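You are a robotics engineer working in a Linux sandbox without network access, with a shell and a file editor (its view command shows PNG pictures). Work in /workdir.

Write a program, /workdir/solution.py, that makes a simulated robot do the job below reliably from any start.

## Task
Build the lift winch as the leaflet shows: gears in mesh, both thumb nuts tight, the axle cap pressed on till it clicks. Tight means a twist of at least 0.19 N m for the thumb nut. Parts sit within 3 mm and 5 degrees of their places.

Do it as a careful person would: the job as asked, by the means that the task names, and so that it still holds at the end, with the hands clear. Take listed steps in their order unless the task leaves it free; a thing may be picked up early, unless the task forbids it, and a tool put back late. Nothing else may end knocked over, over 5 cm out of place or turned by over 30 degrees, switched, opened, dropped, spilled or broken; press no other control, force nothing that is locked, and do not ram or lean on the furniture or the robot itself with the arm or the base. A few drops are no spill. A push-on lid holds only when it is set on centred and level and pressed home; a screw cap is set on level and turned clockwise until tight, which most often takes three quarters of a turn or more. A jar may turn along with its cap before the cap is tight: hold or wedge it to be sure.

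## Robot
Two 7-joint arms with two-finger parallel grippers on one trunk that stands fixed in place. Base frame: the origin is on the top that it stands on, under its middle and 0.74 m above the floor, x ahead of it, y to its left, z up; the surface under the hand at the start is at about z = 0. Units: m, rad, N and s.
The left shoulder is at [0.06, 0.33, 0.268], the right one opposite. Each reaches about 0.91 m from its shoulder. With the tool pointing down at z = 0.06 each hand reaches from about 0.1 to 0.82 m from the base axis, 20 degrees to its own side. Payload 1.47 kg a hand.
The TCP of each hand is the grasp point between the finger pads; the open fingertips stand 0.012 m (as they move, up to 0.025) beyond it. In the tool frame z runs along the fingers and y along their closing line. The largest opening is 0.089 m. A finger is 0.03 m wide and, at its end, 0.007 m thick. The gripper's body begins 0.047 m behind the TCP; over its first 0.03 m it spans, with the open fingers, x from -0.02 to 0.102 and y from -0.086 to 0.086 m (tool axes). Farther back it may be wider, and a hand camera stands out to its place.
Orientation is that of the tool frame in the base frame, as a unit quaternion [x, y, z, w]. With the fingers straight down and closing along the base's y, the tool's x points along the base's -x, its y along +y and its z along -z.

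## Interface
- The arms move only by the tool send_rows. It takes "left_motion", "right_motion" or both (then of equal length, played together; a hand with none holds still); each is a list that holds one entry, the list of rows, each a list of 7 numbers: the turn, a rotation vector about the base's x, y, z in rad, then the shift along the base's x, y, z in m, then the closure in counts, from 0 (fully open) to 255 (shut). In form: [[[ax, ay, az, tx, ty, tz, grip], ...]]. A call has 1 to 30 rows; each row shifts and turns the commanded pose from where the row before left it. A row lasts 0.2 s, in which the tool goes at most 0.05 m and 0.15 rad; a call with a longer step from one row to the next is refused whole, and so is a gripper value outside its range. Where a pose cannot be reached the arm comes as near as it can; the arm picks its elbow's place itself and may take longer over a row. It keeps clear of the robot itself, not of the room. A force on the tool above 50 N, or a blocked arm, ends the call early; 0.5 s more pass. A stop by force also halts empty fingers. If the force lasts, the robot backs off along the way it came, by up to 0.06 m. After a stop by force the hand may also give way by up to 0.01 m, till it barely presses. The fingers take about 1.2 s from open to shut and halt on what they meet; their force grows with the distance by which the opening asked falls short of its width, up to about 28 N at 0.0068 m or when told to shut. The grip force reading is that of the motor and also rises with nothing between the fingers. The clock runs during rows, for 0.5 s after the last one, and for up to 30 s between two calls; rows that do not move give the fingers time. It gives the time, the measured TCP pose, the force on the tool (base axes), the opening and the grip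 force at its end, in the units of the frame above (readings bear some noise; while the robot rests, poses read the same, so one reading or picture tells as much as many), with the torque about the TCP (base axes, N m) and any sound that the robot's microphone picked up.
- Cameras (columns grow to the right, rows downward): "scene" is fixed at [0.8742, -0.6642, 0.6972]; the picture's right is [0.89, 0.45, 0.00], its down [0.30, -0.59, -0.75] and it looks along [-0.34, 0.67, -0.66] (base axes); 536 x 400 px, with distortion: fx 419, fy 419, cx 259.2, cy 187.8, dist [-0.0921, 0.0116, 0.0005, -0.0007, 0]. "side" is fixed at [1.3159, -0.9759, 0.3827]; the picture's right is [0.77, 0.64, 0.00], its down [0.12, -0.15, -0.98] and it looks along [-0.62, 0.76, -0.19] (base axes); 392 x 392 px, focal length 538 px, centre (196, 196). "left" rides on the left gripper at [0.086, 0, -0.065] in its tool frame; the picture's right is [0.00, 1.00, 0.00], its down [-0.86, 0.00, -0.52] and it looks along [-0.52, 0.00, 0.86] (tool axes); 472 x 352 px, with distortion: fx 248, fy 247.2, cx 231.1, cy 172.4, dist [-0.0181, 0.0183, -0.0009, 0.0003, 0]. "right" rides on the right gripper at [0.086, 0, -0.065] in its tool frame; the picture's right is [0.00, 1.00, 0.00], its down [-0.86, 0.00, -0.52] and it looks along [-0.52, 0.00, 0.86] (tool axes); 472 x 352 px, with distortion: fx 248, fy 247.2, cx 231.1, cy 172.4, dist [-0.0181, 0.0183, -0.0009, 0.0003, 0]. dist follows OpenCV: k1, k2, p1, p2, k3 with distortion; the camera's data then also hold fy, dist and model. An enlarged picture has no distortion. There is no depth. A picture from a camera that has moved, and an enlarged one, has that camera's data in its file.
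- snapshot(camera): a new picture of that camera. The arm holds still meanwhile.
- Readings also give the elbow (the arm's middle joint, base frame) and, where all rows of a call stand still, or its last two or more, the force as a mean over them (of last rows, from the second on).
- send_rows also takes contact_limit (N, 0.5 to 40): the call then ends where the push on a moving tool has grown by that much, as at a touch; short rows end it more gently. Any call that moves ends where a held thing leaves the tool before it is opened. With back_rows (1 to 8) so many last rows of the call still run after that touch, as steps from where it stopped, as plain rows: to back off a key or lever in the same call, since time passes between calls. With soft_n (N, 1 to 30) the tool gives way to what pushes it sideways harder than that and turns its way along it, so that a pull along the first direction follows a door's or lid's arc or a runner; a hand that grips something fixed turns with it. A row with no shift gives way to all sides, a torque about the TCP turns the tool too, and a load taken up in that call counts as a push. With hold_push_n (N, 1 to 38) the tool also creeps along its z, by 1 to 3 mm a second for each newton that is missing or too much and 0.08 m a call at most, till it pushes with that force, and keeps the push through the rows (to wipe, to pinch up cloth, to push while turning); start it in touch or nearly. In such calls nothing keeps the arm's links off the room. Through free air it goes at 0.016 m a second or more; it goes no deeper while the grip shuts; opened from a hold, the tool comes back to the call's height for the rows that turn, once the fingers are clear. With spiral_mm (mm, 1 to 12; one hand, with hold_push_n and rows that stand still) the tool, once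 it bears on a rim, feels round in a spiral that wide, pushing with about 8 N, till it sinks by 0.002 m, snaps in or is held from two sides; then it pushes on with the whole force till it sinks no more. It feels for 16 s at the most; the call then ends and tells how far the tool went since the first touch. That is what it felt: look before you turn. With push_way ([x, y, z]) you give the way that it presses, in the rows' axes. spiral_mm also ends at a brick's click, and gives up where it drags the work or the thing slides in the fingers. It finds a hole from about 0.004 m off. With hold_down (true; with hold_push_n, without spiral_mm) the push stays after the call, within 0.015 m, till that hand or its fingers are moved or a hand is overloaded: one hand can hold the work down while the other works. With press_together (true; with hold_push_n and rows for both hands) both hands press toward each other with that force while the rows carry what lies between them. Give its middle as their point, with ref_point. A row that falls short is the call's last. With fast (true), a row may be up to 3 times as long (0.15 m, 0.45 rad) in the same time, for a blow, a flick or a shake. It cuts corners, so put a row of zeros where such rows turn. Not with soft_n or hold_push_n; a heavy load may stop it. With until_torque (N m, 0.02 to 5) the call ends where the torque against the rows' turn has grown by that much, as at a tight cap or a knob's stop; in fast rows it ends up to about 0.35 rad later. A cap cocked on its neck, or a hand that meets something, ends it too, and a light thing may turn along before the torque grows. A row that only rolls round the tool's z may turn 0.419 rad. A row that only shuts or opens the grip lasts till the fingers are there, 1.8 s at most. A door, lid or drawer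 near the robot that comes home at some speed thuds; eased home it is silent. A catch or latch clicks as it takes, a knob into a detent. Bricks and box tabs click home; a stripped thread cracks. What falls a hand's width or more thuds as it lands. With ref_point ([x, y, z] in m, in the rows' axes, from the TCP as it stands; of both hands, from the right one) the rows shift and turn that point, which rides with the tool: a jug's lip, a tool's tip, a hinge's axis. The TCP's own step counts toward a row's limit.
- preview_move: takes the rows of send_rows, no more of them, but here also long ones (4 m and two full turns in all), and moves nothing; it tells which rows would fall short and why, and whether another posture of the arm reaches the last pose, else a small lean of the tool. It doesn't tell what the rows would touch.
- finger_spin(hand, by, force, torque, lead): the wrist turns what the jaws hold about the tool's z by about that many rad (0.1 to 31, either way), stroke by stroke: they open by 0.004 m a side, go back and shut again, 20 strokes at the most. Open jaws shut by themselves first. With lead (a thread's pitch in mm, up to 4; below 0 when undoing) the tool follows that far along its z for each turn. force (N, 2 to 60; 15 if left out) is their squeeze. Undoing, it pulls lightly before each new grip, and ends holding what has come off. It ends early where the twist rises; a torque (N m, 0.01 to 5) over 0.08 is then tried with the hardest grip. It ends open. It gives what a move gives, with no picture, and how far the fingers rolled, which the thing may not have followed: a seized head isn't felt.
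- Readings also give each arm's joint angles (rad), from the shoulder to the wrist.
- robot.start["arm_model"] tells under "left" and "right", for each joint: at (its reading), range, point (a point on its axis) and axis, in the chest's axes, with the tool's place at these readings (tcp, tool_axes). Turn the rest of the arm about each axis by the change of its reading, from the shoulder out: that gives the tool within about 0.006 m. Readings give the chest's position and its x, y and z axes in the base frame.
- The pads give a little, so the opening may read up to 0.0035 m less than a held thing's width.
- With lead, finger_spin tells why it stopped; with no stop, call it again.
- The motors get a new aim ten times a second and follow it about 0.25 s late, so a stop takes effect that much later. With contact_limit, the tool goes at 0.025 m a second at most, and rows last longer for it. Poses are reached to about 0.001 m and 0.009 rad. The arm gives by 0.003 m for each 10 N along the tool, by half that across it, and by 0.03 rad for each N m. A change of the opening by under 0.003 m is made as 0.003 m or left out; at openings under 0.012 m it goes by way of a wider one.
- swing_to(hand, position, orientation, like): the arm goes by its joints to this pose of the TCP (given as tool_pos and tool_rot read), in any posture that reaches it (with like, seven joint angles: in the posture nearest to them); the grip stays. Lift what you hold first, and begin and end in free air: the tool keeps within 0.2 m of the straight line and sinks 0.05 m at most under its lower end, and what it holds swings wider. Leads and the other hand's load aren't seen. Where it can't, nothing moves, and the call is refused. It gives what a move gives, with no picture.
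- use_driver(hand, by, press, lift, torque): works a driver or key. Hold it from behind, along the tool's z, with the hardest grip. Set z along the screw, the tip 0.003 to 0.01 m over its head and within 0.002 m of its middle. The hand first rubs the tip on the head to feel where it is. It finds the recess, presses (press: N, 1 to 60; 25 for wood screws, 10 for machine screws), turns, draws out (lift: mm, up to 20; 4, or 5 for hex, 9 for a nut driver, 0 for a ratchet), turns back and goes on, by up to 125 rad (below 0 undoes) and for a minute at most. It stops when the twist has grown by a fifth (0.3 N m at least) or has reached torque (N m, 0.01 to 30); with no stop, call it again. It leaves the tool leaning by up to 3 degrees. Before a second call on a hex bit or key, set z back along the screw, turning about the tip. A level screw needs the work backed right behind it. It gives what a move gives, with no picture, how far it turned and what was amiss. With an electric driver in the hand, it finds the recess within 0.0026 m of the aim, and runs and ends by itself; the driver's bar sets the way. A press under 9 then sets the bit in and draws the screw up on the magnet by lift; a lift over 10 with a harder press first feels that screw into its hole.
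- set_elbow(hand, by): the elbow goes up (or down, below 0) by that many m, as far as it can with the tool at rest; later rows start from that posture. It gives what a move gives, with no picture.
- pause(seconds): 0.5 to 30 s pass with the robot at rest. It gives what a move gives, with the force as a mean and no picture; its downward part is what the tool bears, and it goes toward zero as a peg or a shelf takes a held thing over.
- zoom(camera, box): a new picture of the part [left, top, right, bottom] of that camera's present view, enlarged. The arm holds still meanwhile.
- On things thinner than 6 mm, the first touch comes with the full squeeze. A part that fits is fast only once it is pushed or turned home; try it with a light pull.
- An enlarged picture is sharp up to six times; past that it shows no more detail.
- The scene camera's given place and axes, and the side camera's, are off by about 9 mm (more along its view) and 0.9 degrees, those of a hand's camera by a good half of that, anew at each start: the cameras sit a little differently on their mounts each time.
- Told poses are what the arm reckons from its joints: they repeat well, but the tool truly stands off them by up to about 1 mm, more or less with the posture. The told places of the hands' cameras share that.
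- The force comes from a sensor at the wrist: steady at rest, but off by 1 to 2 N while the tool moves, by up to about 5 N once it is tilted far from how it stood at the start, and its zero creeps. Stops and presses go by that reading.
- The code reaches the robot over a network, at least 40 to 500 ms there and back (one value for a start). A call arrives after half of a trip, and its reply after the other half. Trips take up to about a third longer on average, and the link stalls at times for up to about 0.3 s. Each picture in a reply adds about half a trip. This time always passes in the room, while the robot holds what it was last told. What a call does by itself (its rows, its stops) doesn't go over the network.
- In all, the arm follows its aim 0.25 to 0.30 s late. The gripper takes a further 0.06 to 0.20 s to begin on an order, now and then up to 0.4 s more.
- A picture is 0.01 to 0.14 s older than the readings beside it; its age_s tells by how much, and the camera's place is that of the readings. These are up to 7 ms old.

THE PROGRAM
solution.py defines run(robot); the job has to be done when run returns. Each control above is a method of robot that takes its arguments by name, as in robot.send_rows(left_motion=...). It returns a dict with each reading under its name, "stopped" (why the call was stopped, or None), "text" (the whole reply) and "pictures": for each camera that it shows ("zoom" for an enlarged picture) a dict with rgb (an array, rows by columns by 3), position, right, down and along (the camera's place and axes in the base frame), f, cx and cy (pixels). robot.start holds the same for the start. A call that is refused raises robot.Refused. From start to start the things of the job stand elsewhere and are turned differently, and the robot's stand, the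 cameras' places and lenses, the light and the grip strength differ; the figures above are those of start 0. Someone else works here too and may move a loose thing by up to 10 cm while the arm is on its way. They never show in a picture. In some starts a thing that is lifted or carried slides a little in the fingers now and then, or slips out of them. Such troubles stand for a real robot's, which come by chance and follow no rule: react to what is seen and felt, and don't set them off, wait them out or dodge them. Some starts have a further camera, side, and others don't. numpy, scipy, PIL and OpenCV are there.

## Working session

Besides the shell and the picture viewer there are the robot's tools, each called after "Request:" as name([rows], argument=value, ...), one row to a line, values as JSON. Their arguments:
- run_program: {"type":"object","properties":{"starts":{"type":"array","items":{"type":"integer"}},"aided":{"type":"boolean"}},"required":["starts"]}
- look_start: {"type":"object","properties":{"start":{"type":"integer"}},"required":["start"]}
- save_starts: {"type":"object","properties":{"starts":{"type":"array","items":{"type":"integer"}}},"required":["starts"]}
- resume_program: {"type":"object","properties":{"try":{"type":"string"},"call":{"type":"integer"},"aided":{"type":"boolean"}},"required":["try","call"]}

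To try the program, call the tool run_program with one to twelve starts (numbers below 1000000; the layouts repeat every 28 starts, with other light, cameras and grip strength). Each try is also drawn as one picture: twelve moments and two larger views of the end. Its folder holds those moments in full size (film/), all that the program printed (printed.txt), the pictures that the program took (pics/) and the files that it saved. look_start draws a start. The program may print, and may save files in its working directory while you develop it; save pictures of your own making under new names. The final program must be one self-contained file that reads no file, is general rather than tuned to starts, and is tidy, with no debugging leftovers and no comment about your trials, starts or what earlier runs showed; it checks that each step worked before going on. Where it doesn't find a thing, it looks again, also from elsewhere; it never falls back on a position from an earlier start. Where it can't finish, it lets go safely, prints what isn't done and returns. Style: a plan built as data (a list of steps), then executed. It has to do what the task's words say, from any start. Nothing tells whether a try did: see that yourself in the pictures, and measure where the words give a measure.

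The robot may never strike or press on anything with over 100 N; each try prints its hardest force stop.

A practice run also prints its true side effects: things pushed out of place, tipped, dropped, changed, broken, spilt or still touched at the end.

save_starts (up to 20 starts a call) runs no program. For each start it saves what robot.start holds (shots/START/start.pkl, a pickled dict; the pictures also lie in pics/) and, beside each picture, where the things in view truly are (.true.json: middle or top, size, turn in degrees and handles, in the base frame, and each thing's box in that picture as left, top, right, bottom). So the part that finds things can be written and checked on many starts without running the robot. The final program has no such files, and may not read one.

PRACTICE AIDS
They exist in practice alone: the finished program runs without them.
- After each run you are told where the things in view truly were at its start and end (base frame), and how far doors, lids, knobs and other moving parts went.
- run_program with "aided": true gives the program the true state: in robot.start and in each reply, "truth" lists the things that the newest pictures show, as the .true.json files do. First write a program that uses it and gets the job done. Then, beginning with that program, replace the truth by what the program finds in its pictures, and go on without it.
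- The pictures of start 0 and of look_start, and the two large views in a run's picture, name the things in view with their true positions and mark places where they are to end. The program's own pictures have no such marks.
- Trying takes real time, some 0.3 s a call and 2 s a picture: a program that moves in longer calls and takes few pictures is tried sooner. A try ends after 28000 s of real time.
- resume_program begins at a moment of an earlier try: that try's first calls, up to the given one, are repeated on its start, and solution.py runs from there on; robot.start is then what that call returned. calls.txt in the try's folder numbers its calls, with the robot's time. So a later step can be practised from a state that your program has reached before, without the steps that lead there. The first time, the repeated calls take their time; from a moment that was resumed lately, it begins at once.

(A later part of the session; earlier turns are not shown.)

```bash
cd /workdir && cat src/a_geometry.py src/b_parts.py src/c_fitting.py
```

```text
import functools
import itertools
from dataclasses import dataclass, field

import cv2
import numpy as np
from scipy.spatial.transform import Rotation

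MM = 0.001
UP = np.array([0.0, 0.0, 1.0])


# --------------------------------------------------------------------------------------
# Poses (4 x 4 matrices)
# --------------------------------------------------------------------------------------

def pose(position=(0, 0, 0), rotation=None):
    result = np.eye(4)
    result[:3, 3] = position
    if rotation is not None:
        result[:3, :3] = rotation
    return result


def shift(x=0.0, y=0.0, z=0.0):
    return pose((x, y, z))


def turn(axis, degrees):
    """A turn about the origin; axis is 'x', 'y', 'z' or a unit vector."""
    vector = np.eye(3)["xyz".index(axis)] if isinstance(axis, str) else np.asarray(axis)
    return pose(rotation=cv2.Rodrigues(vector * np.radians(degrees))[0])


def nudge(step):
    """The pose for three shifts followed by a rotation vector."""
    return pose(step[:3], cv2.Rodrigues(np.array(step[3:6], float))[0])


def inverse(frame):
    return pose(-frame[:3, :3].T @ frame[:3, 3], frame[:3, :3].T)


def apply(frame, points):
    return np.asarray(points) @ frame[:3, :3].T + frame[:3, 3]


def unit(vectors):
    return vectors / np.maximum(np.linalg.norm(vectors, axis=-1, keepdims=True), 1e-12)


def rotation_between(start, end):
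    return Rotation.from_matrix(end[:3, :3] @ start[:3, :3].T).as_rotvec()


def angle_between(first, second):
    return np.degrees(np.arccos(np.clip(np.dot(unit(first), unit(second)), -1, 1)))


def tip_over(start, end):
    """The shortest turn that takes the direction start to the direction end."""
    axis = np.cross(start, end)
    if np.linalg.norm(axis) < 1e-9:
        axis = np.cross(start, np.eye(3)[np.argmin(np.abs(start))])
    return turn(unit(axis), angle_between(start, end))


def heading(vector):
    return np.degrees(np.arctan2(vector[1], vector[0]))


def wrap(degrees, period=360.0):
    return (degrees + period / 2) % period - period / 2


# --------------------------------------------------------------------------------------
# Shapes: convex pieces that give edges to look for and volumes to keep clear of
# --------------------------------------------------------------------------------------

def circle(radius, at=(0, 0), sides=24):
    angles = np.arange(sides) * 2 * np.pi / sides
    return np.c_[np.cos(angles), np.sin(angles)] * radius + at


def oblong(x0, x1, y0, y1):
    return np.array([(x0, y0), (x1, y0), (x1, y1), (x0, y1)], float)


def square(side):
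    return oblong(-side / 2, side / 2, -side / 2, side / 2)


def ring(outline, z):
    return np.c_[outline, np.full(len(outline), float(z))] * MM


def prism(outline, z0, z1):
    return np.array([ring(outline, z0), ring(outline, z1)])


def lathe(*profile, at=(0, 0), sides=24):
    """A round convex piece through the (radius, height) pairs, from the bottom up."""
    return np.array([ring(circle(radius, at, sides), z) for radius, z in profile])


def face_normals(rings):
    """Outward normals of a piece's bands of faces, its two ends included."""
    sides = unit(np.cross(np.roll(rings, -1, 1)[:-1] - rings[:-1], rings[1:] - rings[:-1]))
    end = unit(np.cross(rings[0, 1] - rings[0, 0], rings[0, 2] - rings[0, 1]))
    ends = np.tile(end, (1, rings.shape[1], 1))
    return np.concatenate([-ends, sides, ends])


class Volume:
    """A union of convex pieces, each given as a stack of rings."""

    def __init__(self, pieces):
        self.pieces = pieces
        planes = []
        for rings in pieces:
            normals = face_normals(rings)
            corners = np.concatenate([rings[:1], rings])
            found = np.concatenate([normals, (normals * corners).sum(2, keepdims=True)], 2)
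            planes.append(np.vstack([found[0, :1], found[1:-1].reshape(-1, 4), found[-1, :1]]))
        self.first = np.cumsum([0] + [len(group) for group in planes[:-1]])
        self.boxes = np.array([len(group) == 6 for group in planes])
        self.planes = np.vstack(planes)
        self.corners = np.vstack([rings.reshape(-1, 3) for rings in pieces])
        self.low, self.high = self.corners.min(0), self.corners.max(0)
        self.middle = (self.low + self.high) / 2
        self.radius = np.linalg.norm(self.corners - self.middle, axis=1).max()

    def skin(self):
        """Points along all edges."""
        points = []
        for rings in self.pieces:
            for starts, ends in ((rings, np.roll(rings, -1, 1)), (rings[:-1], rings[1:])):
                for start, end in zip(starts.reshape(-1, 3), ends.reshape(-1, 3)):
                    count = min(int(np.linalg.norm(end - start) / (4 * MM)) + 1, 40)
                    points.append(np.linspace(start, end, count, endpoint=False))
        return np.vstack(points)

    def distance(self, points):
        """How far each point lies outside (below zero: inside); a bit less near round edges."""
        heights = points @ self.planes[:, :3].T - self.planes[:, 3]
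        over_face = np.maximum.reduceat(heights, self.first, 1)
        over_edge = np.sqrt(np.add.reduceat(np.maximum(heights, 0) ** 2, self.first, 1))
        return np.where(self.boxes & (over_face > 0), over_edge, over_face).min(1)

    def gap(self, other, frame, enough=25 * MM):
        """The distance to another volume that stands at frame, but no more than enough."""
        if np.linalg.norm(apply(frame, other.middle) - self.middle) > self.radius + other.radius + enough:
            return enough
        for volume, points in ((self, apply(frame, other.skin)), (other, apply(inverse(frame), self.skin))):
            near = ((points > volume.low - enough) & (points < volume.high + enough)).all(1)
            if near.any():
                enough = min(enough, volume.distance(points[near]).min())
        return enough

    def hides(self, points, eye, skin=0.15 * MM):
        """Whether the line of sight from the eye to each point passes through a piece."""
        if not len(points):
            return np.zeros(0, bool)
        start = (self.planes[:, :3] @ eye - self.planes[:, 3] + skin).astype(np.float32)
        slope = ((points - eye) @ self.planes[:, :3].T).astype(np.float32)
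        slope[slope == 0] = 1e-12
        crossing = -start / slope
        enter = np.maximum.reduceat(np.where(slope < 0, crossing, 0), self.first, 1)
        leave = np.minimum.reduceat(np.where(slope > 0, crossing, 1), self.first, 1)
        return (np.maximum(enter, 0) < np.minimum(leave, 1)).any(1)


class Shape(Volume):
    """A volume with the edges that a camera sees on it.

    marks are (ring, facing) pairs: bores and dots on faces that look up (1) or down (-1).
    hulls are further pieces that take up room, but whose own edges are not looked for.
    """

    def __init__(self, pieces, marks=(), hulls=(), spacing=2.0):
        super().__init__(list(pieces))
        self.bulk = Volume(list(pieces) + list(hulls))
        edges = []
        for rings in pieces:
            normals = face_normals(rings)
            for level, corners in enumerate(rings):
                edges += zip(corners, np.roll(corners, -1, 0), normals[level], normals[level + 1])
            for low, high, band in zip(rings, rings[1:], normals[1:]):
                edges += zip(low, high, band, np.roll(band, 1, 0))
        for corners, facing in marks:
            edges += [(start, end, UP * facing, UP * facing)
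                      for start, end in zip(corners, np.roll(corners, -1, 0))]
        samples = []
        for start, end, one, other in edges:
            count = max(1, round(np.linalg.norm(end - start) / (spacing * MM)))
            samples += [np.r_[start + (end - start) * (k + 0.5) / count, end - start, one, other]
                        for k in range(count)]
        samples = np.array(samples)
        self.points, self.tangents = samples[:, :3], unit(samples[:, 3:6])
        self.normals = samples[:, 6:9], samples[:, 9:]
        bend = (self.normals[0] * self.normals[1]).sum(1)
        self.sharp = (bend < 0.8) | (bend > 0.9999)

    def core(self):
        """Points well inside, where the shape's colour shows."""
        sizes = np.array([np.prod(np.ptp(rings, (0, 1))) ** (2 / 3) for rings in self.pieces])
        random, points = np.random.default_rng(0), []
        for rings, count in zip(self.pieces, np.round(40 * sizes / sizes.sum()).astype(int)):
            corners = rings.reshape(-1, 3)
            mixtures = random.dirichlet(np.full(len(corners), 1.5 / len(corners)), count)
            points.append(0.85 * mixtures @ corners + 0.15 * corners.mean(0))
        return np.vstack(points)

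    def edges(self, eye, most=np.inf):
        """The edge samples that face the eye (given in the shape's own frame)."""
        sight = unit(eye - self.points)
        one, other = ((normals * sight).sum(1) for normals in self.normals)
        outline = (one > 0) != (other > 0)
        chosen = np.flatnonzero(outline | (self.sharp & (np.minimum(one, other) > 0.1)))
        chosen = chosen[::int(len(chosen) / most) + 1]
        return chosen[~self.hides(self.points[chosen], eye)]


# --------------------------------------------------------------------------------------
# The kit, in mm. Each part's frame has z along its bore and its origin under that bore.
# --------------------------------------------------------------------------------------

PINS = {"front stud": (-85, 86.4), "yellow": (-36.5, 98), "blue": (0, 72.4),
        "red": (36.5, 72.4), "back stud": (85, 86.4)}  # place along the base, height of the tip
BOARD_TOP = 12 * MM


def bores(radius, low, high, x=0):
    return [(ring(circle(radius, (x, 0)), low), -1), (ring(circle(radius, (x, 0)), high), 1)]


def cylinder(radius, low, high, sides=24):
    return lathe((radius, low), (radius, high), sides=sides)


def tube(radius, height):
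    return Shape([cylinder(radius, 0, height)], bores(3.4, 0, height))


def rising_face(half_width, depth):
    """The leaflet's sheet, which leans back from its foot at x = 0."""
    slab = prism(oblong(-4, 0, -half_width, half_width), 0, depth)
    return apply(shift(z=4 * MM) @ turn("y", -35), slab)


BASE = Shape([prism(oblong(-104.2, 104.2, -44.5, 44.5), 0.8, 14)]
             + [lathe((3, 14), (3, top - 1.6), (2, top), at=(x, 0), sides=16) for x, top in PINS.values()],
             [(ring(circle(5.1, (x, -36), 16), 14.2), 1) for x in (-36.5, 0, 36.5)], spacing=4)
BOARD = Shape([prism(oblong(-150, 150, -330, 330), 0, 12)], spacing=10)
LEAFLET = Shape([rising_face(210, 310)], spacing=10, hulls=[prism(oblong(-195, 0, -210, 210), 0, 4)])
BIN = Shape([prism(oblong(-300, 0, -260, 0), 0, 88)], spacing=10)
PEG = Shape([lathe((2.5, 0), (2.5, 7), (1.5, 8), sides=12)])


@dataclass(eq=False)
class Kind:
    shape: Shape
    colour: str
    height: float  # of its bore
    bands: tuple  # where the pads can take it: (width, from height, to height)
    count: int = 1
    reversible: bool = False  # fits either way up
    period: float = 0  # the turn about its bore after which it looks the same; 0 if round
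    flats: tuple = ()  # if it is taken by two flat sides: the places along x to take it at


KIT = {
    "double gear": Kind(
        Shape([cylinder(21.5, 0, 10, 48), cylinder(9.5, 10, 22)], bores(3.25, 0, 22),
              [cylinder(25.8, 0.5, 9), cylinder(13.8, 10, 21)]),
        "blue", 22, ((27.6, 12, 20), (51.6, 1, 9))),
    "drum gear": Kind(
        Shape([cylinder(21.5, 0, 10, 48), prism(square(11.8), 10, 18)], bores(3.3, 0, 18),
              [cylinder(25.8, 0.5, 9)]),
        "red", 18, ((51.6, 1, 9),), period=90),
    "drive pinion": Kind(
        Shape([cylinder(9.5, 0, 10), cylinder(7, 10, 61), prism(square(9.6), 61, 73)], bores(3.3, 0, 73),
              [cylinder(13.8, 0.5, 9)]),
        "gold", 73, ((14, 12, 61),), period=90),
    "string drum": Kind(
        Shape([cylinder(20, 0, 9, 32), cylinder(16.3, 9, 24), cylinder(20, 24, 28, 32)],
              [bores(3.5, 0, 28)[1], (ring(square(12.8), 0), -1)]),
        "wood", 28, ((40, 0, 28),)),
    "winch crank": Kind(
        Shape([prism(oblong(-10, 32.8, -9.8, 9.8), 0, 12),
               lathe((5.4, 12), (5.4, 32.5), (4, 34), at=(27, 0), sides=16)],
              [(ring(square(10.5), 0), -1), (ring(square(10.5), 12), 1)]),
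        "black", 12, ((19.6, 0, 12),), period=360, flats=(4, 12, 20)),
    "top plate": Kind(
        Shape([prism(oblong(-100, 100, -15, 15), 0, 8)],
              [mark for name, (x, _) in PINS.items()
               for mark in bores(7.6 if name == "yellow" else 3.55, 0, 8, x)], spacing=4),
        "white", 8, ((30, 0, 8),), period=360, flats=(0,)),
    "black pillar": Kind(tube(9, 51), "black", 51, ((18, 0, 51),), count=2, reversible=True),
    "thumb nut": Kind(
        Shape([cylinder(12.3, 1.7, 11)], bores(3.3, 1.7, 11), [cylinder(6, 0, 1.7)]),
        "gold", 11, ((24.6, 1.7, 11),), count=2),
    "white spacer": Kind(tube(7, 28), "white", 28, ((14, 0, 28),), reversible=True),
    "brass collar": Kind(tube(8, 12), "gold", 12, ((16, 0, 12),), reversible=True),
    "axle cap": Kind(
        Shape([lathe((8, 0), (8, 12), (4.8, 14.5))], [bores(3, 0, 0)[0], (ring(circle(4.8), 14.5), 1)]),
        "red", 14.5, ((16, 0, 12),)),
}


# --------------------------------------------------------------------------------------
# Pictures, and fitting shapes to them
# --------------------------------------------------------------------------------------

class Camera:
    """How a camera truly sits, as a correction to its told pose."""

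    def __init__(self):
        self.correction = np.eye(4)


class View:
    """One picture, freed of distortion. blinds are (volume, pose) pairs that hide things."""

    def __init__(self, picture, camera, blinds=()):
        self.camera, self.blinds = camera, list(blinds)
        self.f = float(picture["f"])
        self.centre = np.array([picture["cx"], picture["cy"]], float) - 0.5
        self.rgb = np.ascontiguousarray(picture["rgb"])
        if picture.get("dist") is not None:
            lens = np.array([[self.f, 0, self.centre[0]], [0, self.f, self.centre[1]], [0, 0, 1]])
            true_lens = lens.copy()
            true_lens[1, 1] = picture.get("fy", self.f)
            self.rgb = cv2.undistort(self.rgb, true_lens, np.array(picture["dist"], float), None, lens)
        axes = np.array([picture["right"], picture["down"], picture["along"]]).T
        self.told = pose(picture["position"], Rotation.from_matrix(axes).as_matrix())
        self.size = np.array(self.rgb.shape[1::-1])
        self.cache = {}

    @property
    def pose(self):
        return self.told @ self.camera.correction

    @property
    def eye(self):
        return self.pose[:3, 3]

    def project(self, points):
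        local = apply(inverse(self.pose), points)
        return local[..., :2] / np.maximum(local[..., 2:], 1e-3) * self.f + self.centre

    def scale(self, point):
        """Pixels per metre at the point."""
        return self.f / max(apply(inverse(self.pose), point)[2], 0.02)

    def rays(self, pixels):
        flat = (np.asarray(pixels, float) - self.centre) / self.f
        return unit(np.concatenate([flat, np.ones_like(flat[..., :1])], -1) @ self.pose[:3, :3].T)

    def on_level(self, pixels, z):
        rays = self.rays(pixels)
        return self.eye + rays * (z - self.eye[2]) / np.minimum(rays[..., 2:], -1e-3)

    def shows(self, points, blinds=(), border=3):
        pixels = self.project(points)
        shown = ((pixels > border) & (pixels < self.size - 1 - border)).all(1)
        for volume, frame in [*self.blinds, *blinds]:
            back = inverse(frame)
            local, eye = apply(back, points), apply(back, self.eye)
            off_line = np.linalg.norm(np.cross(unit(local - eye), volume.middle - eye), axis=1)
            near = shown & (off_line < volume.radius)
            shown[near] = ~volume.hides(local[near], eye)
        return shown

    def smooth(self, sigma):
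        """The picture blurred, on a scale that gives dark and bright edges a like weight."""
        sigma = 0.7 * 2.0 ** max(0, round(np.log2(sigma / 0.7)))
        if sigma not in self.cache:
            blurred = cv2.GaussianBlur(self.rgb.astype(np.float32), (0, 0), sigma)
            self.cache[sigma] = np.log(blurred + 60)
        return self.cache[sigma]


def stitch(tiles):
    """Join enlarged pictures that were taken from one place into a single picture."""
    f = tiles[0]["f"]
    spans = np.array([[-tile["cx"], -tile["cy"], tile["rgb"].shape[1] - tile["cx"],
                       tile["rgb"].shape[0] - tile["cy"]] for tile in tiles])
    spans *= f / np.array([[tile["f"]] for tile in tiles])
    centre = -spans[:, :2].min(0)
    width, height = (spans[:, 2:].max(0) + centre).astype(int)
    rgb = np.zeros((height, width, 3), np.uint8)
    for border in (cv2.BORDER_REPLICATE, cv2.BORDER_TRANSPARENT):
        for tile, span in zip(tiles, spans):
            scale = f / tile["f"]
            x, y = span[:2] + centre + (scale - 1) / 2
            cv2.warpAffine(tile["rgb"], np.array([[scale, 0, x], [0, scale, y]]), (width, height), rgb,
                           cv2.INTER_LINEAR, border)
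    return dict(tiles[0], rgb=rgb, cx=centre[0], cy=centre[1])


def sample(image, pixels):
    grid = pixels.astype(np.float32)
    return cv2.remap(image, grid[..., 0], grid[..., 1], cv2.INTER_LINEAR, None, cv2.BORDER_REPLICATE)


def seen_edges(shape, frame, view, blinds=()):
    """The shape's edge samples in the view: points in its own frame, pixels and edge normals."""
    chosen = shape.edges(apply(inverse(frame), view.eye))
    chosen = chosen[view.shows(apply(frame, shape.points[chosen]), blinds)]
    points = shape.points[chosen]
    pixels = view.project(apply(frame, points))
    along = unit(view.project(apply(frame, points + shape.tangents[chosen] * 0.1 * MM)) - pixels)
    return points, pixels, along[:, ::-1] * (1, -1)


def edges_across(view, pixels, normals, reach):
    """The three best edges within reach of each pixel along its normal: offsets and weights."""
    step = max(0.6, reach / 10)
    count = int(np.ceil(reach / step)) + 2
    image = view.smooth(step)
    offsets = np.arange(-count, count + 1) * step
    line = pixels[:, None] + offsets[:, None] * normals[:, None]
    aside = normals[:, None, ::-1] * (1, -1) * step
    left, middle, right = (sample(image, line + aside * k) for k in (-1, 0, 1))
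    profile = (left + middle + right) / 3
    across = np.linalg.norm(profile[:, 2:] - profile[:, :-2], axis=2)
    along = np.linalg.norm(right - left, axis=2)[:, 1:-1]
    before, here, after = across[:, :-2], across[:, 1:-1], across[:, 2:]
    straight = np.clip(1.25 - 1.6 * along[:, 1:-1] / (here + 1e-6), 0, 1)
    strength = here ** 2 / (here ** 2 + 0.05 ** 2) * straight
    strength *= (here > before) & (here >= after) & (here > 0.25 * across.max(1, keepdims=True))
    places = offsets[2:-2] + step * 0.5 * (before - after) / np.minimum(before - 2 * here + after, -1e-6)
    best = np.argsort(-strength * np.exp(-0.5 * (offsets[2:-2] / reach) ** 2), 1)[:, :3]
    return np.take_along_axis(places, best, 1), np.take_along_axis(strength, best, 1)


class Matches:
    """A shape's edge samples in one view, each with the picture's edges near it."""

    def __init__(self, shape, frame, view, reach, blinds):
        self.view = view
        self.points, self.pixels, self.normals = seen_edges(shape, frame, view, blinds)
        self.scale = view.scale(apply(frame, shape.middle))
        self.reach = max(reach * self.scale, 1.8)
        if len(self.points):
            self.offsets, self.weights = edges_across(view, self.pixels, self.normals, self.reach)

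    def errors(self, frame, tolerance):
        """Each sample's distance to its likeliest edge in pixels, and the trust in it."""
        moved = ((self.view.project(apply(frame, self.points)) - self.pixels) * self.normals).sum(1)
        errors = self.offsets - moved[:, None]
        trust = self.weights / (1 + (errors / tolerance) ** 2) ** 2
        best = trust.argmax(1)[:, None]
        return np.take_along_axis(errors, best, 1)[:, 0], np.take_along_axis(trust, best, 1)[:, 0]

    def slopes(self, frame, middle):
        """How the samples move with the shape (about its middle) and with the camera."""
        camera = self.view.pose
        world = apply(frame, self.points)
        local = apply(inverse(camera), world)
        depth = local[:, 2:]
        inward = -(self.normals * local[:, :2]).sum(1, keepdims=True) / depth
        pull = np.hstack([self.normals, inward]) * self.view.f / depth
        push = pull @ camera[:3, :3].T
        return np.hstack([push, np.cross(world - middle, push), -pull, -np.cross(local, pull)])


def fit(shape, frame, views, reaches=(3, 1.5, 0.7), blinds=(), leeway=(20, 30), axes=np.eye(3), camera=None):
    """Move the shape till its edges lie on the pictures' edges, searched within reaches (mm).

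    leeway is how far the first pose may be off, in mm and degrees, as a whole or along and
    about the axes. Given a camera, its correction is fitted too. Returns the pose and the
    share of the edges that the pictures bear out.
    """
    first = frame
    stiffness = np.diag(np.repeat([1, 1, 20 * MM, 0.05], 3) ** -2.0)
    for block, spread in ((slice(0, 3), np.multiply(leeway[0], MM)), (slice(3, 6), np.radians(leeway[1]))):
        stiffness[block, block] = axes * spread ** -2.0 @ axes.T
    free = 12 if camera else 6
    for reach in reaches:
        matches = [Matches(shape, frame, view, reach * MM, blinds) for view in views]
        matches = [match for match in matches if len(match.points)]
        for narrowing in (0.8, 0.5, 0.35, 0.35):
            middle = apply(frame, shape.middle)
            drift = np.r_[middle - apply(first, shape.middle), rotation_between(first, frame), np.zeros(6)]
            curvature, gradient = stiffness.copy(), -stiffness @ drift
            for match in matches:
                tolerance = match.reach * narrowing
                errors, trust = match.errors(frame, tolerance)
                slopes = match.slopes(frame, middle)
                slopes[:, 6:] *= match.view.camera is camera
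                weighted = slopes.T * trust / (2 * tolerance) ** 2
                curvature += weighted @ slopes
                gradient += weighted @ errors
            step = np.linalg.solve(curvature[:free, :free], gradient[:free])
            frame = pose(middle) @ nudge(step) @ pose(-middle) @ frame
            if camera:
                camera.correction = camera.correction @ nudge(step[6:])
    trust = [match.errors(frame, max(1.2, 0.6 * MM * match.scale))[1] for match in matches]
    return frame, float(np.concatenate(trust).mean()) if trust else 0.0
```

```bash
cd /workdir && cat src/d_search.py src/e_chain.py src/f_world.py
```

```text
# --------------------------------------------------------------------------------------
# Searching pictures for shapes
# --------------------------------------------------------------------------------------

DIRECTIONS = 8


def rise(value, start, end):
    return np.clip((value - start) / (end - start), 0, 1)


def tint(rgb, colour):
    """How well each pixel fits the colour, from 0 to 1."""
    red, green, blue = np.moveaxis(np.log(rgb.astype(np.float32) + 8), -1, 0)
    warmth, yellow, light = red - green, green - blue, np.exp(green) - 8
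    ruddy = rise(warmth - 0.35 * yellow, 0.12, 0.3)
    neutral = rise(warmth, 0.36, 0.26) * rise(yellow, -0.2, -0.1)
    return {
        "red": lambda: ruddy,
        "blue": lambda: rise(-yellow - warmth, 0.08, 0.25),
        "gold": lambda: np.maximum(rise(yellow, 0.52, 0.72) * (1 - ruddy), 0.7 * rise(light, 225, 245)),
        "wood": lambda: rise(warmth, 0, 0.07) * rise(yellow, 0.12, 0.22) * rise(yellow, 1.0, 0.75) * (1 - ruddy),
        "black": lambda: neutral * rise(yellow, 0.6, 0.4) * rise(light, 125, 60),
        "white": lambda: neutral * rise(yellow, 0.36, 0.22) * rise(warmth, -0.09, -0.01) * rise(light, 70, 130),
        "green": lambda: rise(warmth, 0.12, 0.04) * neutral * rise(light, 230, 170),
    }[colour]()


class Maps:
    """A view, shrunk by a power of two, as maps of edges by direction and of colours."""

    def __init__(self, view, level):
        self.view, self.rgb, self.shrink, self.tints = view, view.rgb, 2 ** level, {}
        for _ in range(level):
            self.rgb = cv2.pyrDown(self.rgb)
        image = np.log(cv2.GaussianBlur(self.rgb.astype(np.float32), (0, 0), 0.8) + 60)
        dx, dy = (cv2.Sobel(image, -1, *order, ksize=3) / 4 for order in ((1, 0), (0, 1)))
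        energy = (dx * dx + dy * dy).sum(2) + 0.08 ** 2
        self.slant = (dx * dx - dy * dy).sum(2) / energy, (2 * dx * dy).sum(2) / energy
        self.strength = np.hypot(*self.slant)

    def edges(self):
        disc, maps = cv2.getStructuringElement(cv2.MORPH_ELLIPSE, (3, 3)), []
        for angle in np.arange(DIRECTIONS) * 2 * np.pi / DIRECTIONS:
            along = self.slant[0] * np.float32(np.cos(angle)) + self.slant[1] * np.float32(np.sin(angle))
            along = np.maximum(along, 0) ** 3 / (self.strength ** 2 + 1e-6)
            maps.append(cv2.GaussianBlur(cv2.dilate(along, disc), (0, 0), 1))
        maps = np.array(maps)
        return np.uint8(np.clip(maps - 0.4 * np.roll(maps, DIRECTIONS // 2, 0), 0, 1) * 255)

    def corners(self):
        """Where edges of several directions lie close together."""
        strength, *slant = (cv2.GaussianBlur(each, (0, 0), 7) for each in (self.strength, *self.slant))
        return strength - np.hypot(*slant)

    def tint(self, colour):
        if colour not in self.tints:
            self.tints[colour] = np.uint8(tint(cv2.GaussianBlur(self.rgb, (3, 3), 0), colour) * 255)
        return self.tints[colour]

    def read(self, maps, layers, points, offsets):
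        """Per offset, the sum of the maps at the points so shifted, and how many are in view."""
        lens = np.array([[self.view.f, 0, self.view.centre[0]], [0, self.view.f, self.view.centre[1]],
                         [0, 0, self.shrink]]) @ self.view.pose[:3, :3].T
        x, y, depth = np.float32(lens @ (points - self.view.eye).T)[:, None] + np.float32(lens @ offsets.T)[..., None]
        depth = np.maximum(depth, 1e-3)
        x, y = (x / depth + 0.5).astype(np.int32), (y / depth + 0.5).astype(np.int32)
        height, width = self.rgb.shape[:2]
        inside = (x > 0) & (x < width) & (y > 0) & (y < height)
        values = maps.ravel()[((layers * height + y) * width + x) * inside] * inside
        return values.sum(1) / 255, inside.sum(1)


def maps_of(view, point, grain):
    """The view's maps in which grain (m) at the point takes up two or three pixels."""
    level = max(0, round(np.log2(view.scale(point) * grain / 2.5)))
    if ("maps", level) not in view.cache:
        view.cache["maps", level] = Maps(view, level)
    return view.cache["maps", level]


def lattice(reach, spacing, third=(0,)):
    """Points in a disc, at each of the heights."""
    line = np.arange(-(reach // spacing), reach // spacing + 1) * spacing
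    points = np.array(list(itertools.product(line, line, third)))
    return points[np.hypot(points[:, 0], points[:, 1]) <= reach + spacing / 2]


def colour_factor(share):
    return 0.2 + 0.8 * rise(share, 0.1, 0.65)


def scan(thing, frame, offsets, views, grain):
    """A rough score for the thing at the frame, for each shift of it."""
    sums = np.zeros((2, 2, len(offsets)))
    for view in views:
        maps, eye = maps_of(view, apply(frame, thing.shape.middle), grain), apply(inverse(frame), view.eye)
        chosen = thing.shape.edges(eye, 70)
        points = apply(frame, thing.shape.points[chosen])
        along = view.project(points + thing.shape.tangents[chosen] @ frame[:3, :3].T * MM) - view.project(points)
        layers = np.round(np.arctan2(along[:, 0], -along[:, 1]) / np.pi * DIRECTIONS).astype(np.int32) % DIRECTIONS
        core = apply(frame, thing.shape.core)
        for total, found, count in ((sums[0], maps.read(maps.edges, layers, points, offsets), len(points)),
                                    (sums[1], maps.read(maps.tint(thing.colour), 0, core, offsets), len(core))):
            total += found[0], found[1] + 0.1 * (count - found[1])
    edges, colour = sums[:, 0] / (sums[:, 1] + 1)
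    return edges * colour_factor(colour)


def colour_share(thing, frame, views, blinds):
    core = apply(frame, thing.shape.core)
    pixels = [(view, view.project(core[view.shows(core, blinds)])) for view in views]
    shares = [tint(sample(view.rgb, found[None])[0], thing.colour) for view, found in pixels if len(found)]
    return np.concatenate(shares).mean() if shares else 0.0


def refine(thing, frame, views, grain, blinds=(), **options):
    """The thing's pose near the frame, and a score from 0 to 1."""
    reaches = [reach for reach in grain / MM * np.array([1.6, 1, 0.5, 0.25, 0.12]) if reach > 0.45]
    frame, edges = fit(thing.shape, frame, views, reaches, blinds, **options)
    return frame, edges * colour_factor(colour_share(thing, frame, views, blinds))


def locate(thing, frames, offsets, views, grain, blinds=(), tries=4, allowed=None, **options):
    """The best (pose, score) among the frames, each shifted by each of the offsets."""
    rough = []
    for frame in frames:
        scores = scan(thing, frame, offsets, views, grain)
        for _ in range(1 + tries // len(frames)):
            best = scores.argmax()
            rough.append((scores[best], pose(offsets[best]) @ frame))
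            scores[np.linalg.norm(offsets - offsets[best], axis=1) < 3 * grain] = 0
    rough = [frame for _, frame in sorted(rough, key=lambda entry: -entry[0])]
    rough = itertools.islice(filter(allowed, rough) if allowed else rough, tries)
    found = [refine(thing, frame, views, grain, blinds, **options) for frame in rough]
    found = [entry for entry in found if not allowed or allowed(entry[0])]
    return max(found, key=lambda entry: entry[1], default=(None, 0.0))


@functools.cache
def resting_poses(kind, upright):
    """Ways for a part to stand, or else to lean or lie, on z = 0 with its middle over the origin."""
    step = np.clip(np.degrees(6 * MM / kind.shape.radius), 12, 26)
    rolls = np.arange(0, kind.period or 1, 15 if upright else 45)
    tilts = [0] if upright else np.linspace(0, 90, round(90 / step) + 1)[1:]
    if not upright and not kind.reversible:
        tilts = [*tilts, *(180 - tilts[-2::-1]), 180]
    if kind.flats and not upright:
        tilts, rolls = (22, 90, 158, 180), (0, 90, 180, 270)
    frames = []
    for tilt in tilts:
        around = 360 if kind.flats and tilt else 360 * np.sin(np.radians(tilt)) + 1
        for bearing, roll in itertools.product(np.linspace(0, 360, int(around / step) + 1, endpoint=False), rolls):
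            frame = turn("z", bearing) @ turn("y", tilt) @ turn("z", roll) @ pose(-kind.shape.middle)
            frames.append(shift(z=-apply(frame, kind.shape.bulk.corners)[:, 2].min()) @ frame)
    return frames


def promising_spots(thing, views, area, blinds, count):
    """The points of the area where the views show something small of the thing's colour."""
    heat, witnesses = np.zeros((2, len(area)))
    for view in views:
        maps = maps_of(view, view.on_level(view.centre, 0), 2 * MM)
        colour = cv2.GaussianBlur(maps.tint(thing.colour), (0, 0), 5) / np.float32(255)
        shown = view.shows(area, blinds, 12)
        pixels = (view.project(area[shown]) / maps.shrink).astype(int)
        heat[shown] += np.sqrt(np.abs(maps.corners) * (np.minimum(colour, 0.6) + 0.02))[pixels[:, 1], pixels[:, 0]]
        witnesses += shown
    heat /= witnesses + 0.5
    for _ in range(count):
        spot = area[heat.argmax()]
        yield spot * (1, 1, 0)
        heat[np.hypot(*(area - spot)[:, :2].T) < max(thing.shape.radius, 15 * MM)] = 0


# --------------------------------------------------------------------------------------
# An arm's joints
# --------------------------------------------------------------------------------------

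DOWN = turn("y", 180)


def skew(vector):
    return np.cross(np.eye(3), vector)


class Chain:
    """Forward and inverse kinematics, from the arm model that the robot tells."""

    def __init__(self, model, chest, side):
        self.side = side  # 1 for the left arm, -1 for the right one
        self.at = np.array(model["at"])
        self.limits = np.array(model["range"])
        self.points = apply(chest, model["point"])
        self.axes = unit(np.array(model["axis"]) @ chest[:3, :3].T)
        self.tool = chest @ pose(model["tcp"], Rotation.from_matrix(np.array(model["tool_axes"]).T).as_matrix())
        self.skews = np.array([skew(axis) for axis in self.axes])
        self.squares = self.skews @ self.skews
        self.owners, self.centres, self.radii = map(np.array, zip(*self.casing()))

    def casing(self):
        """Balls that cover the links: the link, the centre and the radius of each."""
        _, shoulder, upper, elbow, wrist, _, flange = self.points
        rising, inward = unit(upper - shoulder), -self.side * self.axes[1]
        fore = self.axes[4] * np.sign(self.axes[4] @ (wrist - elbow))
        for along, aside in ((0, 0.085), (0.06, 0.085), (0.12, 0.075), (0.15, 0.02), (0.21, 0)):
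            yield 1, shoulder + rising * along + inward * aside, 0.05
        for aside in (-0.05, 0, 0.05):
            yield 2, elbow + self.axes[3] * aside, 0.048
        for back in (0.25, 0.19, 0.12, 0.06, 0):
            yield 4, wrist - fore * back, 0.047
        yield 4, wrist - self.side * self.axes[5] * 0.04, 0.042
        for back in (0.185, 0.25):
            yield 5, apply(self.tool, (0, 0, -back)), 0.048

    def balls(self, joints):
        links = self.links(joints)[self.owners]
        return np.einsum("kij,kj->ki", links[:, :3, :3], self.centres) + links[:, :3, 3]

    def links(self, joints):
        """How far each link has moved from where the model has it."""
        angles = (joints - self.at)[:, None, None]
        links = np.tile(np.eye(4), (7, 1, 1))
        links[:, :3, :3] += np.sin(angles) * self.skews + (1 - np.cos(angles)) * self.squares
        links[:, :3, 3] = self.points - np.einsum("kij,kj->ki", links[:, :3, :3], self.points)
        for k in range(1, 7):
            links[k] = links[k - 1] @ links[k]
        return links

    def tool_at(self, joints):
        return self.links(joints)[-1] @ self.tool

    def solve(self, goal, joints, free=range(7)):
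        """Joint angles near the given ones that reach the goal, or None."""
        joints, free = np.array(joints, float), list(free)
        for _ in range(30):
            links = self.links(joints)
            tool = links[-1] @ self.tool
            error = np.r_[goal[:3, 3] - tool[:3, 3], 0.3 * cv2.Rodrigues(goal[:3, :3] @ tool[:3, :3].T)[0].ravel()]
            if np.abs(error).max() < 0.2 * MM:
                return joints
            axes = np.einsum("kij,kj->ki", links[:, :3, :3], self.axes)
            points = np.einsum("kij,kj->ki", links[:, :3, :3], self.points) + links[:, :3, 3]
            slopes = np.hstack([np.cross(axes, tool[:3, 3] - points), 0.3 * axes])[free]
            step = slopes @ np.linalg.solve(slopes.T @ slopes + 1e-4 * np.eye(6), error)
            joints[free] += step * min(1, 0.6 / np.abs(step).max())
        return None

    def spare(self, joints):
        """How far the joint nearest to its limit is from it."""
        return min((joints - self.limits[:, 0]).min(), (self.limits[:, 1] - joints).min())

    def postures(self, goal, spare=0.1):
        """Joint angles that reach the goal, with the elbow up and swivelled to either side."""
        wrist = apply(goal, (0, 0, -0.25)) - self.points[0]
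        bearing = -self.side * np.arctan2(wrist[1], wrist[0])
        for swivel in (0, -0.45, -0.9, 0.45, 0.9):
            seed = np.array([bearing - swivel, 0.2, swivel, 1.7, 0, 1.24, 0])
            tool = self.tool_at(seed)
            roll = inverse(tool) @ tip_over(goal[:3, 2], tool[:3, 2]) @ goal
            seed[6] = np.arctan2(roll[1, 0], roll[0, 0]) * np.sign(self.axes[6] @ self.tool[:3, 2])
            joints = self.solve(goal, seed, (0, 1, 3, 4, 5, 6))
            if joints is None and swivel == 0:
                return
            if joints is not None:
                joints[[4, 6]] = wrap(joints[[4, 6]], 2 * np.pi)
                if self.spare(joints) > spare:
                    yield joints


# --------------------------------------------------------------------------------------
# The gripper, in mm in its tool frame
# --------------------------------------------------------------------------------------

OPENINGS = (0, 10.3, 19, 36.7, 54.2, 68.4, 88.8)
COUNTS = (255, 225, 200, 150, 100, 60, 0)
FINGERTIPS = (24.7, 25.5, 25.5, 24.9, 22.4, 19.5, 13)  # how far they reach beyond the TCP
PAD_HALF_WIDTH, PAD_LENGTH = 15 * MM, 38 * MM


def fingertip(opening):
    return np.interp(opening / MM, OPENINGS, FINGERTIPS) * MM


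def fingers(millimetres):
    inner, tip, palm = millimetres / 2, fingertip(millimetres * MM) / MM, 50 + 0.4 * millimetres
    pieces = [prism(oblong(-15, 15, inner, inner + 7), tip - 16, tip),
              prism(oblong(-15, 15, inner, inner + 13), tip - 38, tip - 16),
              np.array([ring(oblong(-18, 18, 8, palm), -47),
                        ring(oblong(-15, 15, inner + 2, inner + 22), tip - 38)])]
    return pieces + [apply(turn("z", 180), piece) for piece in pieces]


@functools.cache
def gripper_at(millimetres):
    palm = 50 + 0.4 * millimetres
    return Shape(fingers(millimetres) + [prism(oblong(-30, 30, -palm, palm), -80, -47),
                                         prism(oblong(0, 104, -25, 25), -110, -52),
                                         prism(oblong(-57, 42, -55, 55), -150, -77)], spacing=3)


def gripper(opening):
    return gripper_at(round(opening / MM))


# --------------------------------------------------------------------------------------
# What is known of the things on the table
# --------------------------------------------------------------------------------------

class Trouble(Exception):
    """Something did not go as meant."""


@dataclass(eq=False)
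class Thing:
    name: str
    shape: Shape
    colour: str
    margin: float = 1.2 * MM  # the least distance to keep from it
    kind: Kind = None
    frame: np.ndarray = None  # None while it is held or not found
    seat: np.ndarray = None  # its pose on the base, once it is fitted

    @property
    def middle(self):
        return apply(self.frame, self.shape.middle)


class World:
    def __init__(self):
        self.base = Thing("winch base", BASE, "green")
        self.board = Thing("project board", BOARD, "wood")
        self.leaflet = Thing("leaflet", LEAFLET, "white", 6 * MM)
        self.bin = Thing("bin", BIN, "blue", 8 * MM)
        self.parts = [Thing(name, kind.shape, kind.colour, kind=kind)
                      for name, kind in KIT.items() for _ in range(kind.count)]
        self.pegs = []

    def things(self, without=()):
        everything = [self.board, self.base, *self.parts, *self.pegs, self.leaflet, self.bin]
        return [thing for thing in everything if thing.frame is not None and thing not in without]

    def fitted(self):
        return [part for part in self.parts if part.seat is not None]

    def place_base(self, frame):
        self.base.frame = frame
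        for part in self.fitted():
            part.frame = frame @ part.seat

    def blinds(self, without=()):
        return [(thing.shape.bulk, thing.frame) for thing in self.things(without)]

    def room(self, shape, frame, without=(), enough=25 * MM):
        """How much room the shape has at this pose, beyond the margins; no more than enough."""
        room = min(enough, apply(frame, shape.bulk.corners)[:, 2].min() - self.board.margin)
        for thing in self.things(without):
            if room < 0:
                break
            gap = thing.shape.bulk.gap(shape.bulk, inverse(thing.frame) @ frame, room + thing.margin)
            room = gap - thing.margin
        return room

    def room_for_balls(self, centres, radii):
        room = (centres[:, 2] - radii).min()
        for thing in self.things():
            near = np.linalg.norm(centres - thing.middle, axis=1) < thing.shape.bulk.radius + 0.12
            if near.any():
                gaps = thing.shape.bulk.distance(apply(inverse(thing.frame), centres[near])) - radii[near]
                room = min(room, gaps.min() - thing.margin)
        return room
```

```bash
cd /workdir && cat src/g_arm.py src/h_grasps.py
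```

```text
# --------------------------------------------------------------------------------------
# Moving an arm
# --------------------------------------------------------------------------------------

TRAVEL_HEIGHT = 0.13  # over the tallest pin
HAND_BALLS = np.array([(0, 0, -0.01), (0, 0, -0.09), (0.08, 0, -0.07)]), np.array([0.055, 0.085, 0.04])


class Arm:
    def __init__(self, robot, readings, world, hand):
        self.robot, self.readings, self.world, self.hand = robot, readings, world, hand
        self.side = 1 if hand == "left" else -1
        chest = pose(readings["chest position"], np.array(readings["chest axes"]).T)
        self.chain = Chain(readings["arm_model"][hand], chest, self.side)
        self.camera = Camera()
        self.lens = readings["pictures"][hand]
        self.mount = inverse(self.tool) @ View(self.lens, self.camera).told
        self.aim = self.tool  # the pose last commanded
        self.counts = 0
        self.part, self.hold = None, None  # what it holds, and that part's pose in the tool frame
        self.other = None

    @property
    def tool(self):
        rotation = Rotation.from_quat(self.readings[f"{self.hand}_tool_rot"])
        return pose(self.readings[f"{self.hand}_tool_pos"], rotation.as_matrix())

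    @property
    def joints(self):
        return np.array(self.readings[f"{self.hand}_joint angles"])

    @property
    def opening(self):
        return self.readings[f"{self.hand}_gripper_width"]

    @property
    def force(self):
        return np.array(self.readings[f"{self.hand}_ft_force"])

    def call(self, control, **arguments):
        reply = getattr(self.robot, control)(**arguments)
        self.readings.update(reply)
        return reply

    def balls(self, joints):
        centres = np.vstack([self.chain.balls(joints), apply(self.chain.tool_at(joints), HAND_BALLS[0])])
        return centres, np.r_[self.chain.radii, HAND_BALLS[1]]

    def link_room(self, joints):
        """The room between the links and the things, and between the two arms."""
        (centres, radii), (others, other_radii) = self.balls(joints), self.other.balls(self.other.joints)
        between = np.linalg.norm(centres[:, None] - others, axis=2) - radii[:, None] - other_radii
        links = slice(len(self.chain.radii))
        return min(between.min() - 20 * MM, self.world.room_for_balls(centres[links], radii[links]))

    def hand_room(self, tool):
        room = self.world.room(gripper(self.opening), tool)
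        return self.world.room(self.part.shape, tool @ self.hold, enough=room) if self.part else room

    def postures(self, goal, then=None):
        """(cost, joints) for the goal, best first; then is a pose to go on to in a line."""
        found = []
        for joints in self.chain.postures(goal):
            path = [joints] if then is None else [joints, self.chain.solve(then, joints)]
            if path[-1] is None or self.chain.spare(path[-1]) < 0.08:
                continue
            room = min(self.link_room(each) for each in path)
            spare = min(self.chain.spare(each) for each in path)
            stretch = min(each[3] for each in path)
            if room > 0:
                cost = 2 * max(0, 1 - room / 0.04) + 3 * max(0, 0.5 - spare) + 2 * max(0, 1 - stretch)
                found.append((cost + 0.2 * abs(joints[2]), joints))
        return sorted(found, key=lambda entry: entry[0])

    def swing_is_clear(self, start, end):
        """Whether the hand and the links stay clear; near the ends as clear as they are there."""
        ends = [self.hand_room(self.chain.tool_at(joints)) for joints in (start, end)]
        count = int(np.abs(end - start)[:6].max() / 0.04 + abs(end - start)[6] / 0.2) + 2
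        needed = min(0, self.link_room(start) - 2 * MM)
        return all(self.link_room(joints) > needed
                   and self.hand_room(self.chain.tool_at(joints)) > min(*ends, 15 * MM) - 2 * MM
                   for joints in np.linspace(start, end, count + 1)[1:-1])

    def routes(self, end):
        yield [end]
        for height in (0.06, 0.15):
            first, last = (self.chain.solve(shift(z=height) @ self.chain.tool_at(joints), joints)
                           for joints in (self.joints, end))
            for route in ([last, end], [first, end], [first, last, end]):
                if all(joints is not None and self.chain.spare(joints) > 0.05 for joints in route):
                    yield route
        for _, middle in self.postures(self.level_pose((0.45, self.side * 0.25, 0.35), 160)):
            yield [middle, end]

    def level_pose(self, position, yaw):
        """The tool pointing down, turned by yaw the way that this arm's wrist can turn."""
        return pose(position) @ turn("z", self.side * yaw) @ DOWN

    def travel(self, goal, then=None):
        """Swing through free air to the goal."""
        for _, end in self.postures(goal, then):
            for route in self.routes(end):
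                if all(self.swing_is_clear(*leg) for leg in zip([self.joints] + route, route)):
                    for joints in route[:-1]:
                        self.swing(self.chain.tool_at(joints), joints)
                    return self.swing(goal, end)
        raise Trouble(f"the {self.hand} arm finds no clear way")

    def swing(self, goal, joints):
        try:
            reply = self.call("swing_to", hand=self.hand, position=goal[:3, 3].tolist(), like=joints.tolist(),
                              orientation=Rotation.from_matrix(goal[:3, :3]).as_quat().tolist())
        except self.robot.Refused as refusal:
            raise Trouble(f"the {self.hand} arm cannot swing there ({refusal})")
        self.aim = self.tool if reply["stopped"] else goal
        self.check(reply["stopped"])

    def check(self, stopped):
        if stopped:
            raise Trouble(f"the {self.hand} arm was stopped: {stopped}")

    def follow(self, poses, **options):
        """Pass through the poses, one a row. Returns why the arm was stopped, if it was."""
        rows = [[*rotation_between(start, end).tolist(), *(end - start)[:3, 3].tolist(), self.counts]
                for start, end in zip([self.aim] + poses, poses)]
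        for first in range(0, len(rows), 30):
            motion = {f"{self.hand}_motion": [rows[first:first + 30]]}
            stopped = self.call("send_rows", **motion, **options)["stopped"]
            if stopped:
                self.aim = self.tool
                return stopped
        self.aim = self.tool if "hold_push_n" in options or "soft_n" in options else poses[-1]
        return None

    def glide(self, goal, step=25 * MM, **options):
        """Go to the goal in a straight line."""
        way, spin = (goal - self.aim)[:3, 3], rotation_between(self.aim, goal)
        count = int(max(np.linalg.norm(way) / step, np.linalg.norm(spin) / 0.12)) + 1
        poses = [pose(self.aim[:3, 3] + way * share, cv2.Rodrigues(spin * share)[0] @ self.aim[:3, :3])
                 for share in np.arange(1, count + 1) / count]
        return self.follow(poses, **options)

    def glide_true(self, goal, **options):
        """Glide so that the measured pose, not the commanded one, ends at the goal."""
        lag = pose((self.aim - self.tool)[:3, 3])
        return self.glide(lag @ pose(goal[:3, 3], self.aim[:3, :3] @ self.tool[:3, :3].T @ goal[:3, :3]), **options)

    def twist(self, axis, degrees, step=5, **options):
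        """Turn the tool about the z of the frame axis."""
        count = int(abs(degrees) / step) + 1
        return self.follow([axis @ turn("z", degrees * share) @ inverse(axis) @ self.aim
                            for share in np.arange(1, count + 1) / count], **options)

    def set_fingers(self, opening):
        self.counts = round(float(np.interp(opening / MM, OPENINGS, COUNTS)))
        self.follow([self.aim])

    def raised(self, tool, part=None, hold=None, way=UP):
        """The pose from which the hand, and a part in it, can travel."""
        lowest = apply(tool, gripper(0).corners)[:, 2].min()
        if part:
            lowest = min(lowest, apply(tool @ hold, part.shape.corners)[:, 2].min())
        return pose(way * max(0, TRAVEL_HEIGHT - lowest) / way[2]) @ tool

    def rise(self, way=UP):
        goal = self.raised(self.aim, self.part, self.hold, way)
        if np.linalg.norm(goal - self.aim) > MM:
            self.check(self.glide(goal))

    def park(self):
        goal = self.level_pose((0.42, self.side * 0.47, 0.3), 120)
        if np.linalg.norm((goal - self.tool)[:3, 3]) > 0.02:
            self.travel(goal)

    def facing(self, target, yaw, lean, distance):
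        """The tool pose whose camera looks at the target, lean degrees from straight down."""
        camera = pose(target) @ turn("z", yaw) @ DOWN @ turn("y", -lean) @ turn("z", 90) @ shift(z=-distance)
        return camera @ inverse(self.mount @ self.camera.correction)

    def blinds(self):
        return [(Volume(fingers(self.opening / MM)), self.tool)]

    def zoom(self, box):
        return self.call("zoom", camera=self.hand, box=[int(edge) for edge in box])["pictures"]["zoom"]

    def look(self, target, span):
        """An enlarged picture that is span high at the target."""
        local = apply(inverse(self.tool @ self.mount @ self.camera.correction), target)
        size = np.array(self.lens["rgb"].shape[1::-1])
        scale = self.lens["f"] / max(local[2], 0.03)
        half = size / 2 * np.clip(span * scale / size[1], 1 / 6, 1)
        centre = np.clip(local[:2] * scale + (self.lens["cx"], self.lens["cy"]), half, size - half)
        return View(self.zoom([*(centre - half), *(centre + half)]), self.camera, self.blinds())

    def panorama(self):
        """The view above the fingers, enlarged three times."""
        width, height = np.array(self.lens["rgb"].shape[1::-1]) // 3
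        tiles = [self.zoom([column * width, row * height, (column + 1) * width + 1, (row + 1) * height + 1])
                 for row in range(2) for column in range(3)]
        return View(stitch(tiles), self.camera, self.blinds())


# --------------------------------------------------------------------------------------
# Choosing how to take a part
# --------------------------------------------------------------------------------------

APPROACH_PLAY, RELEASE_PLAY = 11 * MM, 7 * MM  # how much wider than the part the fingers open


@dataclass(eq=False)
class Grasp:
    """A way for the pads to lie on a part; it may be turned about the z of axis."""
    axis: np.ndarray
    tool: np.ndarray  # in the frame axis
    width: float
    turns: tuple
    cost: float

    def at(self, degrees):
        """The tool's pose in the part's frame."""
        return self.axis @ turn("z", degrees) @ self.tool


def pad_contact(tool, width, low, high):
    """The length of the band from low to high that lies well within the pads."""
    heights = np.arange(low + 0.25, high, 0.5) * MM
    tip, lengths = fingertip(width), []
    for aside in (-3 * MM, 3 * MM):
        x, _, z = apply(inverse(tool), np.c_[np.full_like(heights, aside), 0 * heights, heights]).T
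        lengths.append(0.5 * np.sum((np.abs(x) < PAD_HALF_WIDTH - 0.5 * MM) & (z < tip) & (z > tip - PAD_LENGTH)))
    return min(lengths)


@functools.cache
def grasps(kind, pitch):
    """The grasps across the bore, with the tool pitched by so many degrees from it."""
    found = []
    turns = (0, 180) if kind.flats else tuple(range(0, 360, 15))
    for rank, (width, low, high) in enumerate(kind.bands):
        stride = 1.25 if high - low < 15 else 4
        asides = (0,) if kind.flats and not pitch else (0, 4, -4, 7.5, -7.5, 11, -11)
        depths = np.arange(low + 1 - 12 * abs(np.sin(np.radians(pitch))), high, stride)
        for place, aside, depth in itertools.product(kind.flats or (0,), asides, depths):
            tool = shift(aside * MM, 0, depth * MM) @ DOWN @ turn("y", pitch) @ shift(z=-fingertip(width * MM))
            contact = pad_contact(tool, width * MM, low, high)
            cost = rank + abs(aside) / 8 + 3 * abs(1 - contact / min(high - low, 22)) + abs(place) / 15
            grasp = Grasp(shift(place * MM), tool, width * MM, turns, cost)
            if contact >= 4 and kind.shape.bulk.gap(gripper((width + 3) * MM), grasp.at(0), 2 * MM) > MM:
                found.append(grasp)
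    return found


def way_out(tool):
    """The steepest direction in which the hand can leave without moving along its closing line."""
    return unit(UP - tool[:3, 1] * tool[2, 1])


def slant(tool):
    return angle_between(tool[:3, 2], -UP)


def stance_cost(arm, tool, width, play, part, sweep=()):
    """What speaks against having the hand at this pose; infinite if it cannot be there.

    sweep are further poses that the hand has to be free to take.
    """
    room, way = 3 * MM, way_out(tool)
    stances = [(tool, width), (tool, width + play), *((each, width) for each in sweep),
               (pose(way * 12 * MM) @ tool, width + play), (pose(way * 35 * MM) @ tool, width + play)]
    for frame, opening in stances:
        room = arm.world.room(gripper(opening), frame, [part], room)
        if room < 0:
            return np.inf
    postures = arm.postures(pose(way * 0.11) @ tool, tool)
    if not postures or any(arm.chain.spare(postures[0][1]) < 0.08 + np.linalg.norm(rotation_between(tool, each))
                           for each in sweep[:1]):
        return np.inf
    return postures[0][0] + 1.5 * (1 - room / (3 * MM))


@dataclass
class Transfer:
    """A part's way from where it lies to where it is to go."""
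    cost: float
    arm: Arm
    grasp: Grasp
    pick: np.ndarray  # the tool's poses at both ends
    place: np.ndarray
    source: np.ndarray  # the part's poses at both ends
    goal: np.ndarray


def cheapest(options, extra_cost, bound=np.inf):
    """The (cost, option) with the least sum of its listed cost and its extra cost, under bound."""
    best = bound, None
    for cost, option in sorted(options, key=lambda entry: entry[0]):
        if cost > best[0] - 0.25:
            break
        cost += extra_cost(option, best[0] - cost)
        if cost < best[0]:
            best = cost, option
    return best


def plan_transfer(arm, part, goals, pitches=(0,), sweep=(), centred=False):
    """The best way for the arm to bring the part to one of the goal poses, or None.

    sweep are the turns (degrees) that the hand has to be free to make at the goal.
    """
    kind = part.kind
    sources = [part.frame] + [part.frame @ shift(z=kind.height * MM) @ turn("x", 180)] * kind.reversible
    ends = {}

    def options(frames, grasp):
        tools = [(frame, frame @ grasp.at(degrees)) for frame in frames for degrees in grasp.turns]
        return [((slant(tool) / 40) ** 2, (frame, tool)) for frame, tool in tools if slant(tool) < 72]

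    def pick_cost(option, grasp):
        return stance_cost(arm, option[1], grasp.width, APPROACH_PLAY, part)

    def place_cost(option, grasp):
        frame, tool = option
        turned = [frame @ turn("z", degrees) @ inverse(frame) @ tool for degrees in sweep]
        return stance_cost(arm, tool, grasp.width, RELEASE_PLAY, part, turned)

    def both_ends(grasp, bound):
        picking, pick = cheapest(options(sources, grasp), lambda option, _: pick_cost(option, grasp), bound)
        if pick is None:
            return np.inf
        placing, place = cheapest(options(goals, grasp), lambda option, _: place_cost(option, grasp), bound - picking)
        ends[grasp] = pick, place
        return np.inf if place is None else picking + placing

    usable = [(grasp.cost, grasp) for pitch in pitches for grasp in grasps(kind, pitch)
              if not centred or abs(grasp.tool[0, 3]) < 0.1 * MM]
    cost, grasp = cheapest(usable, both_ends)
    if grasp is None:
        return None
    (source, pick), (goal, place) = ends[grasp]
    return Transfer(cost, arm, grasp, pick, place, source, goal)
```

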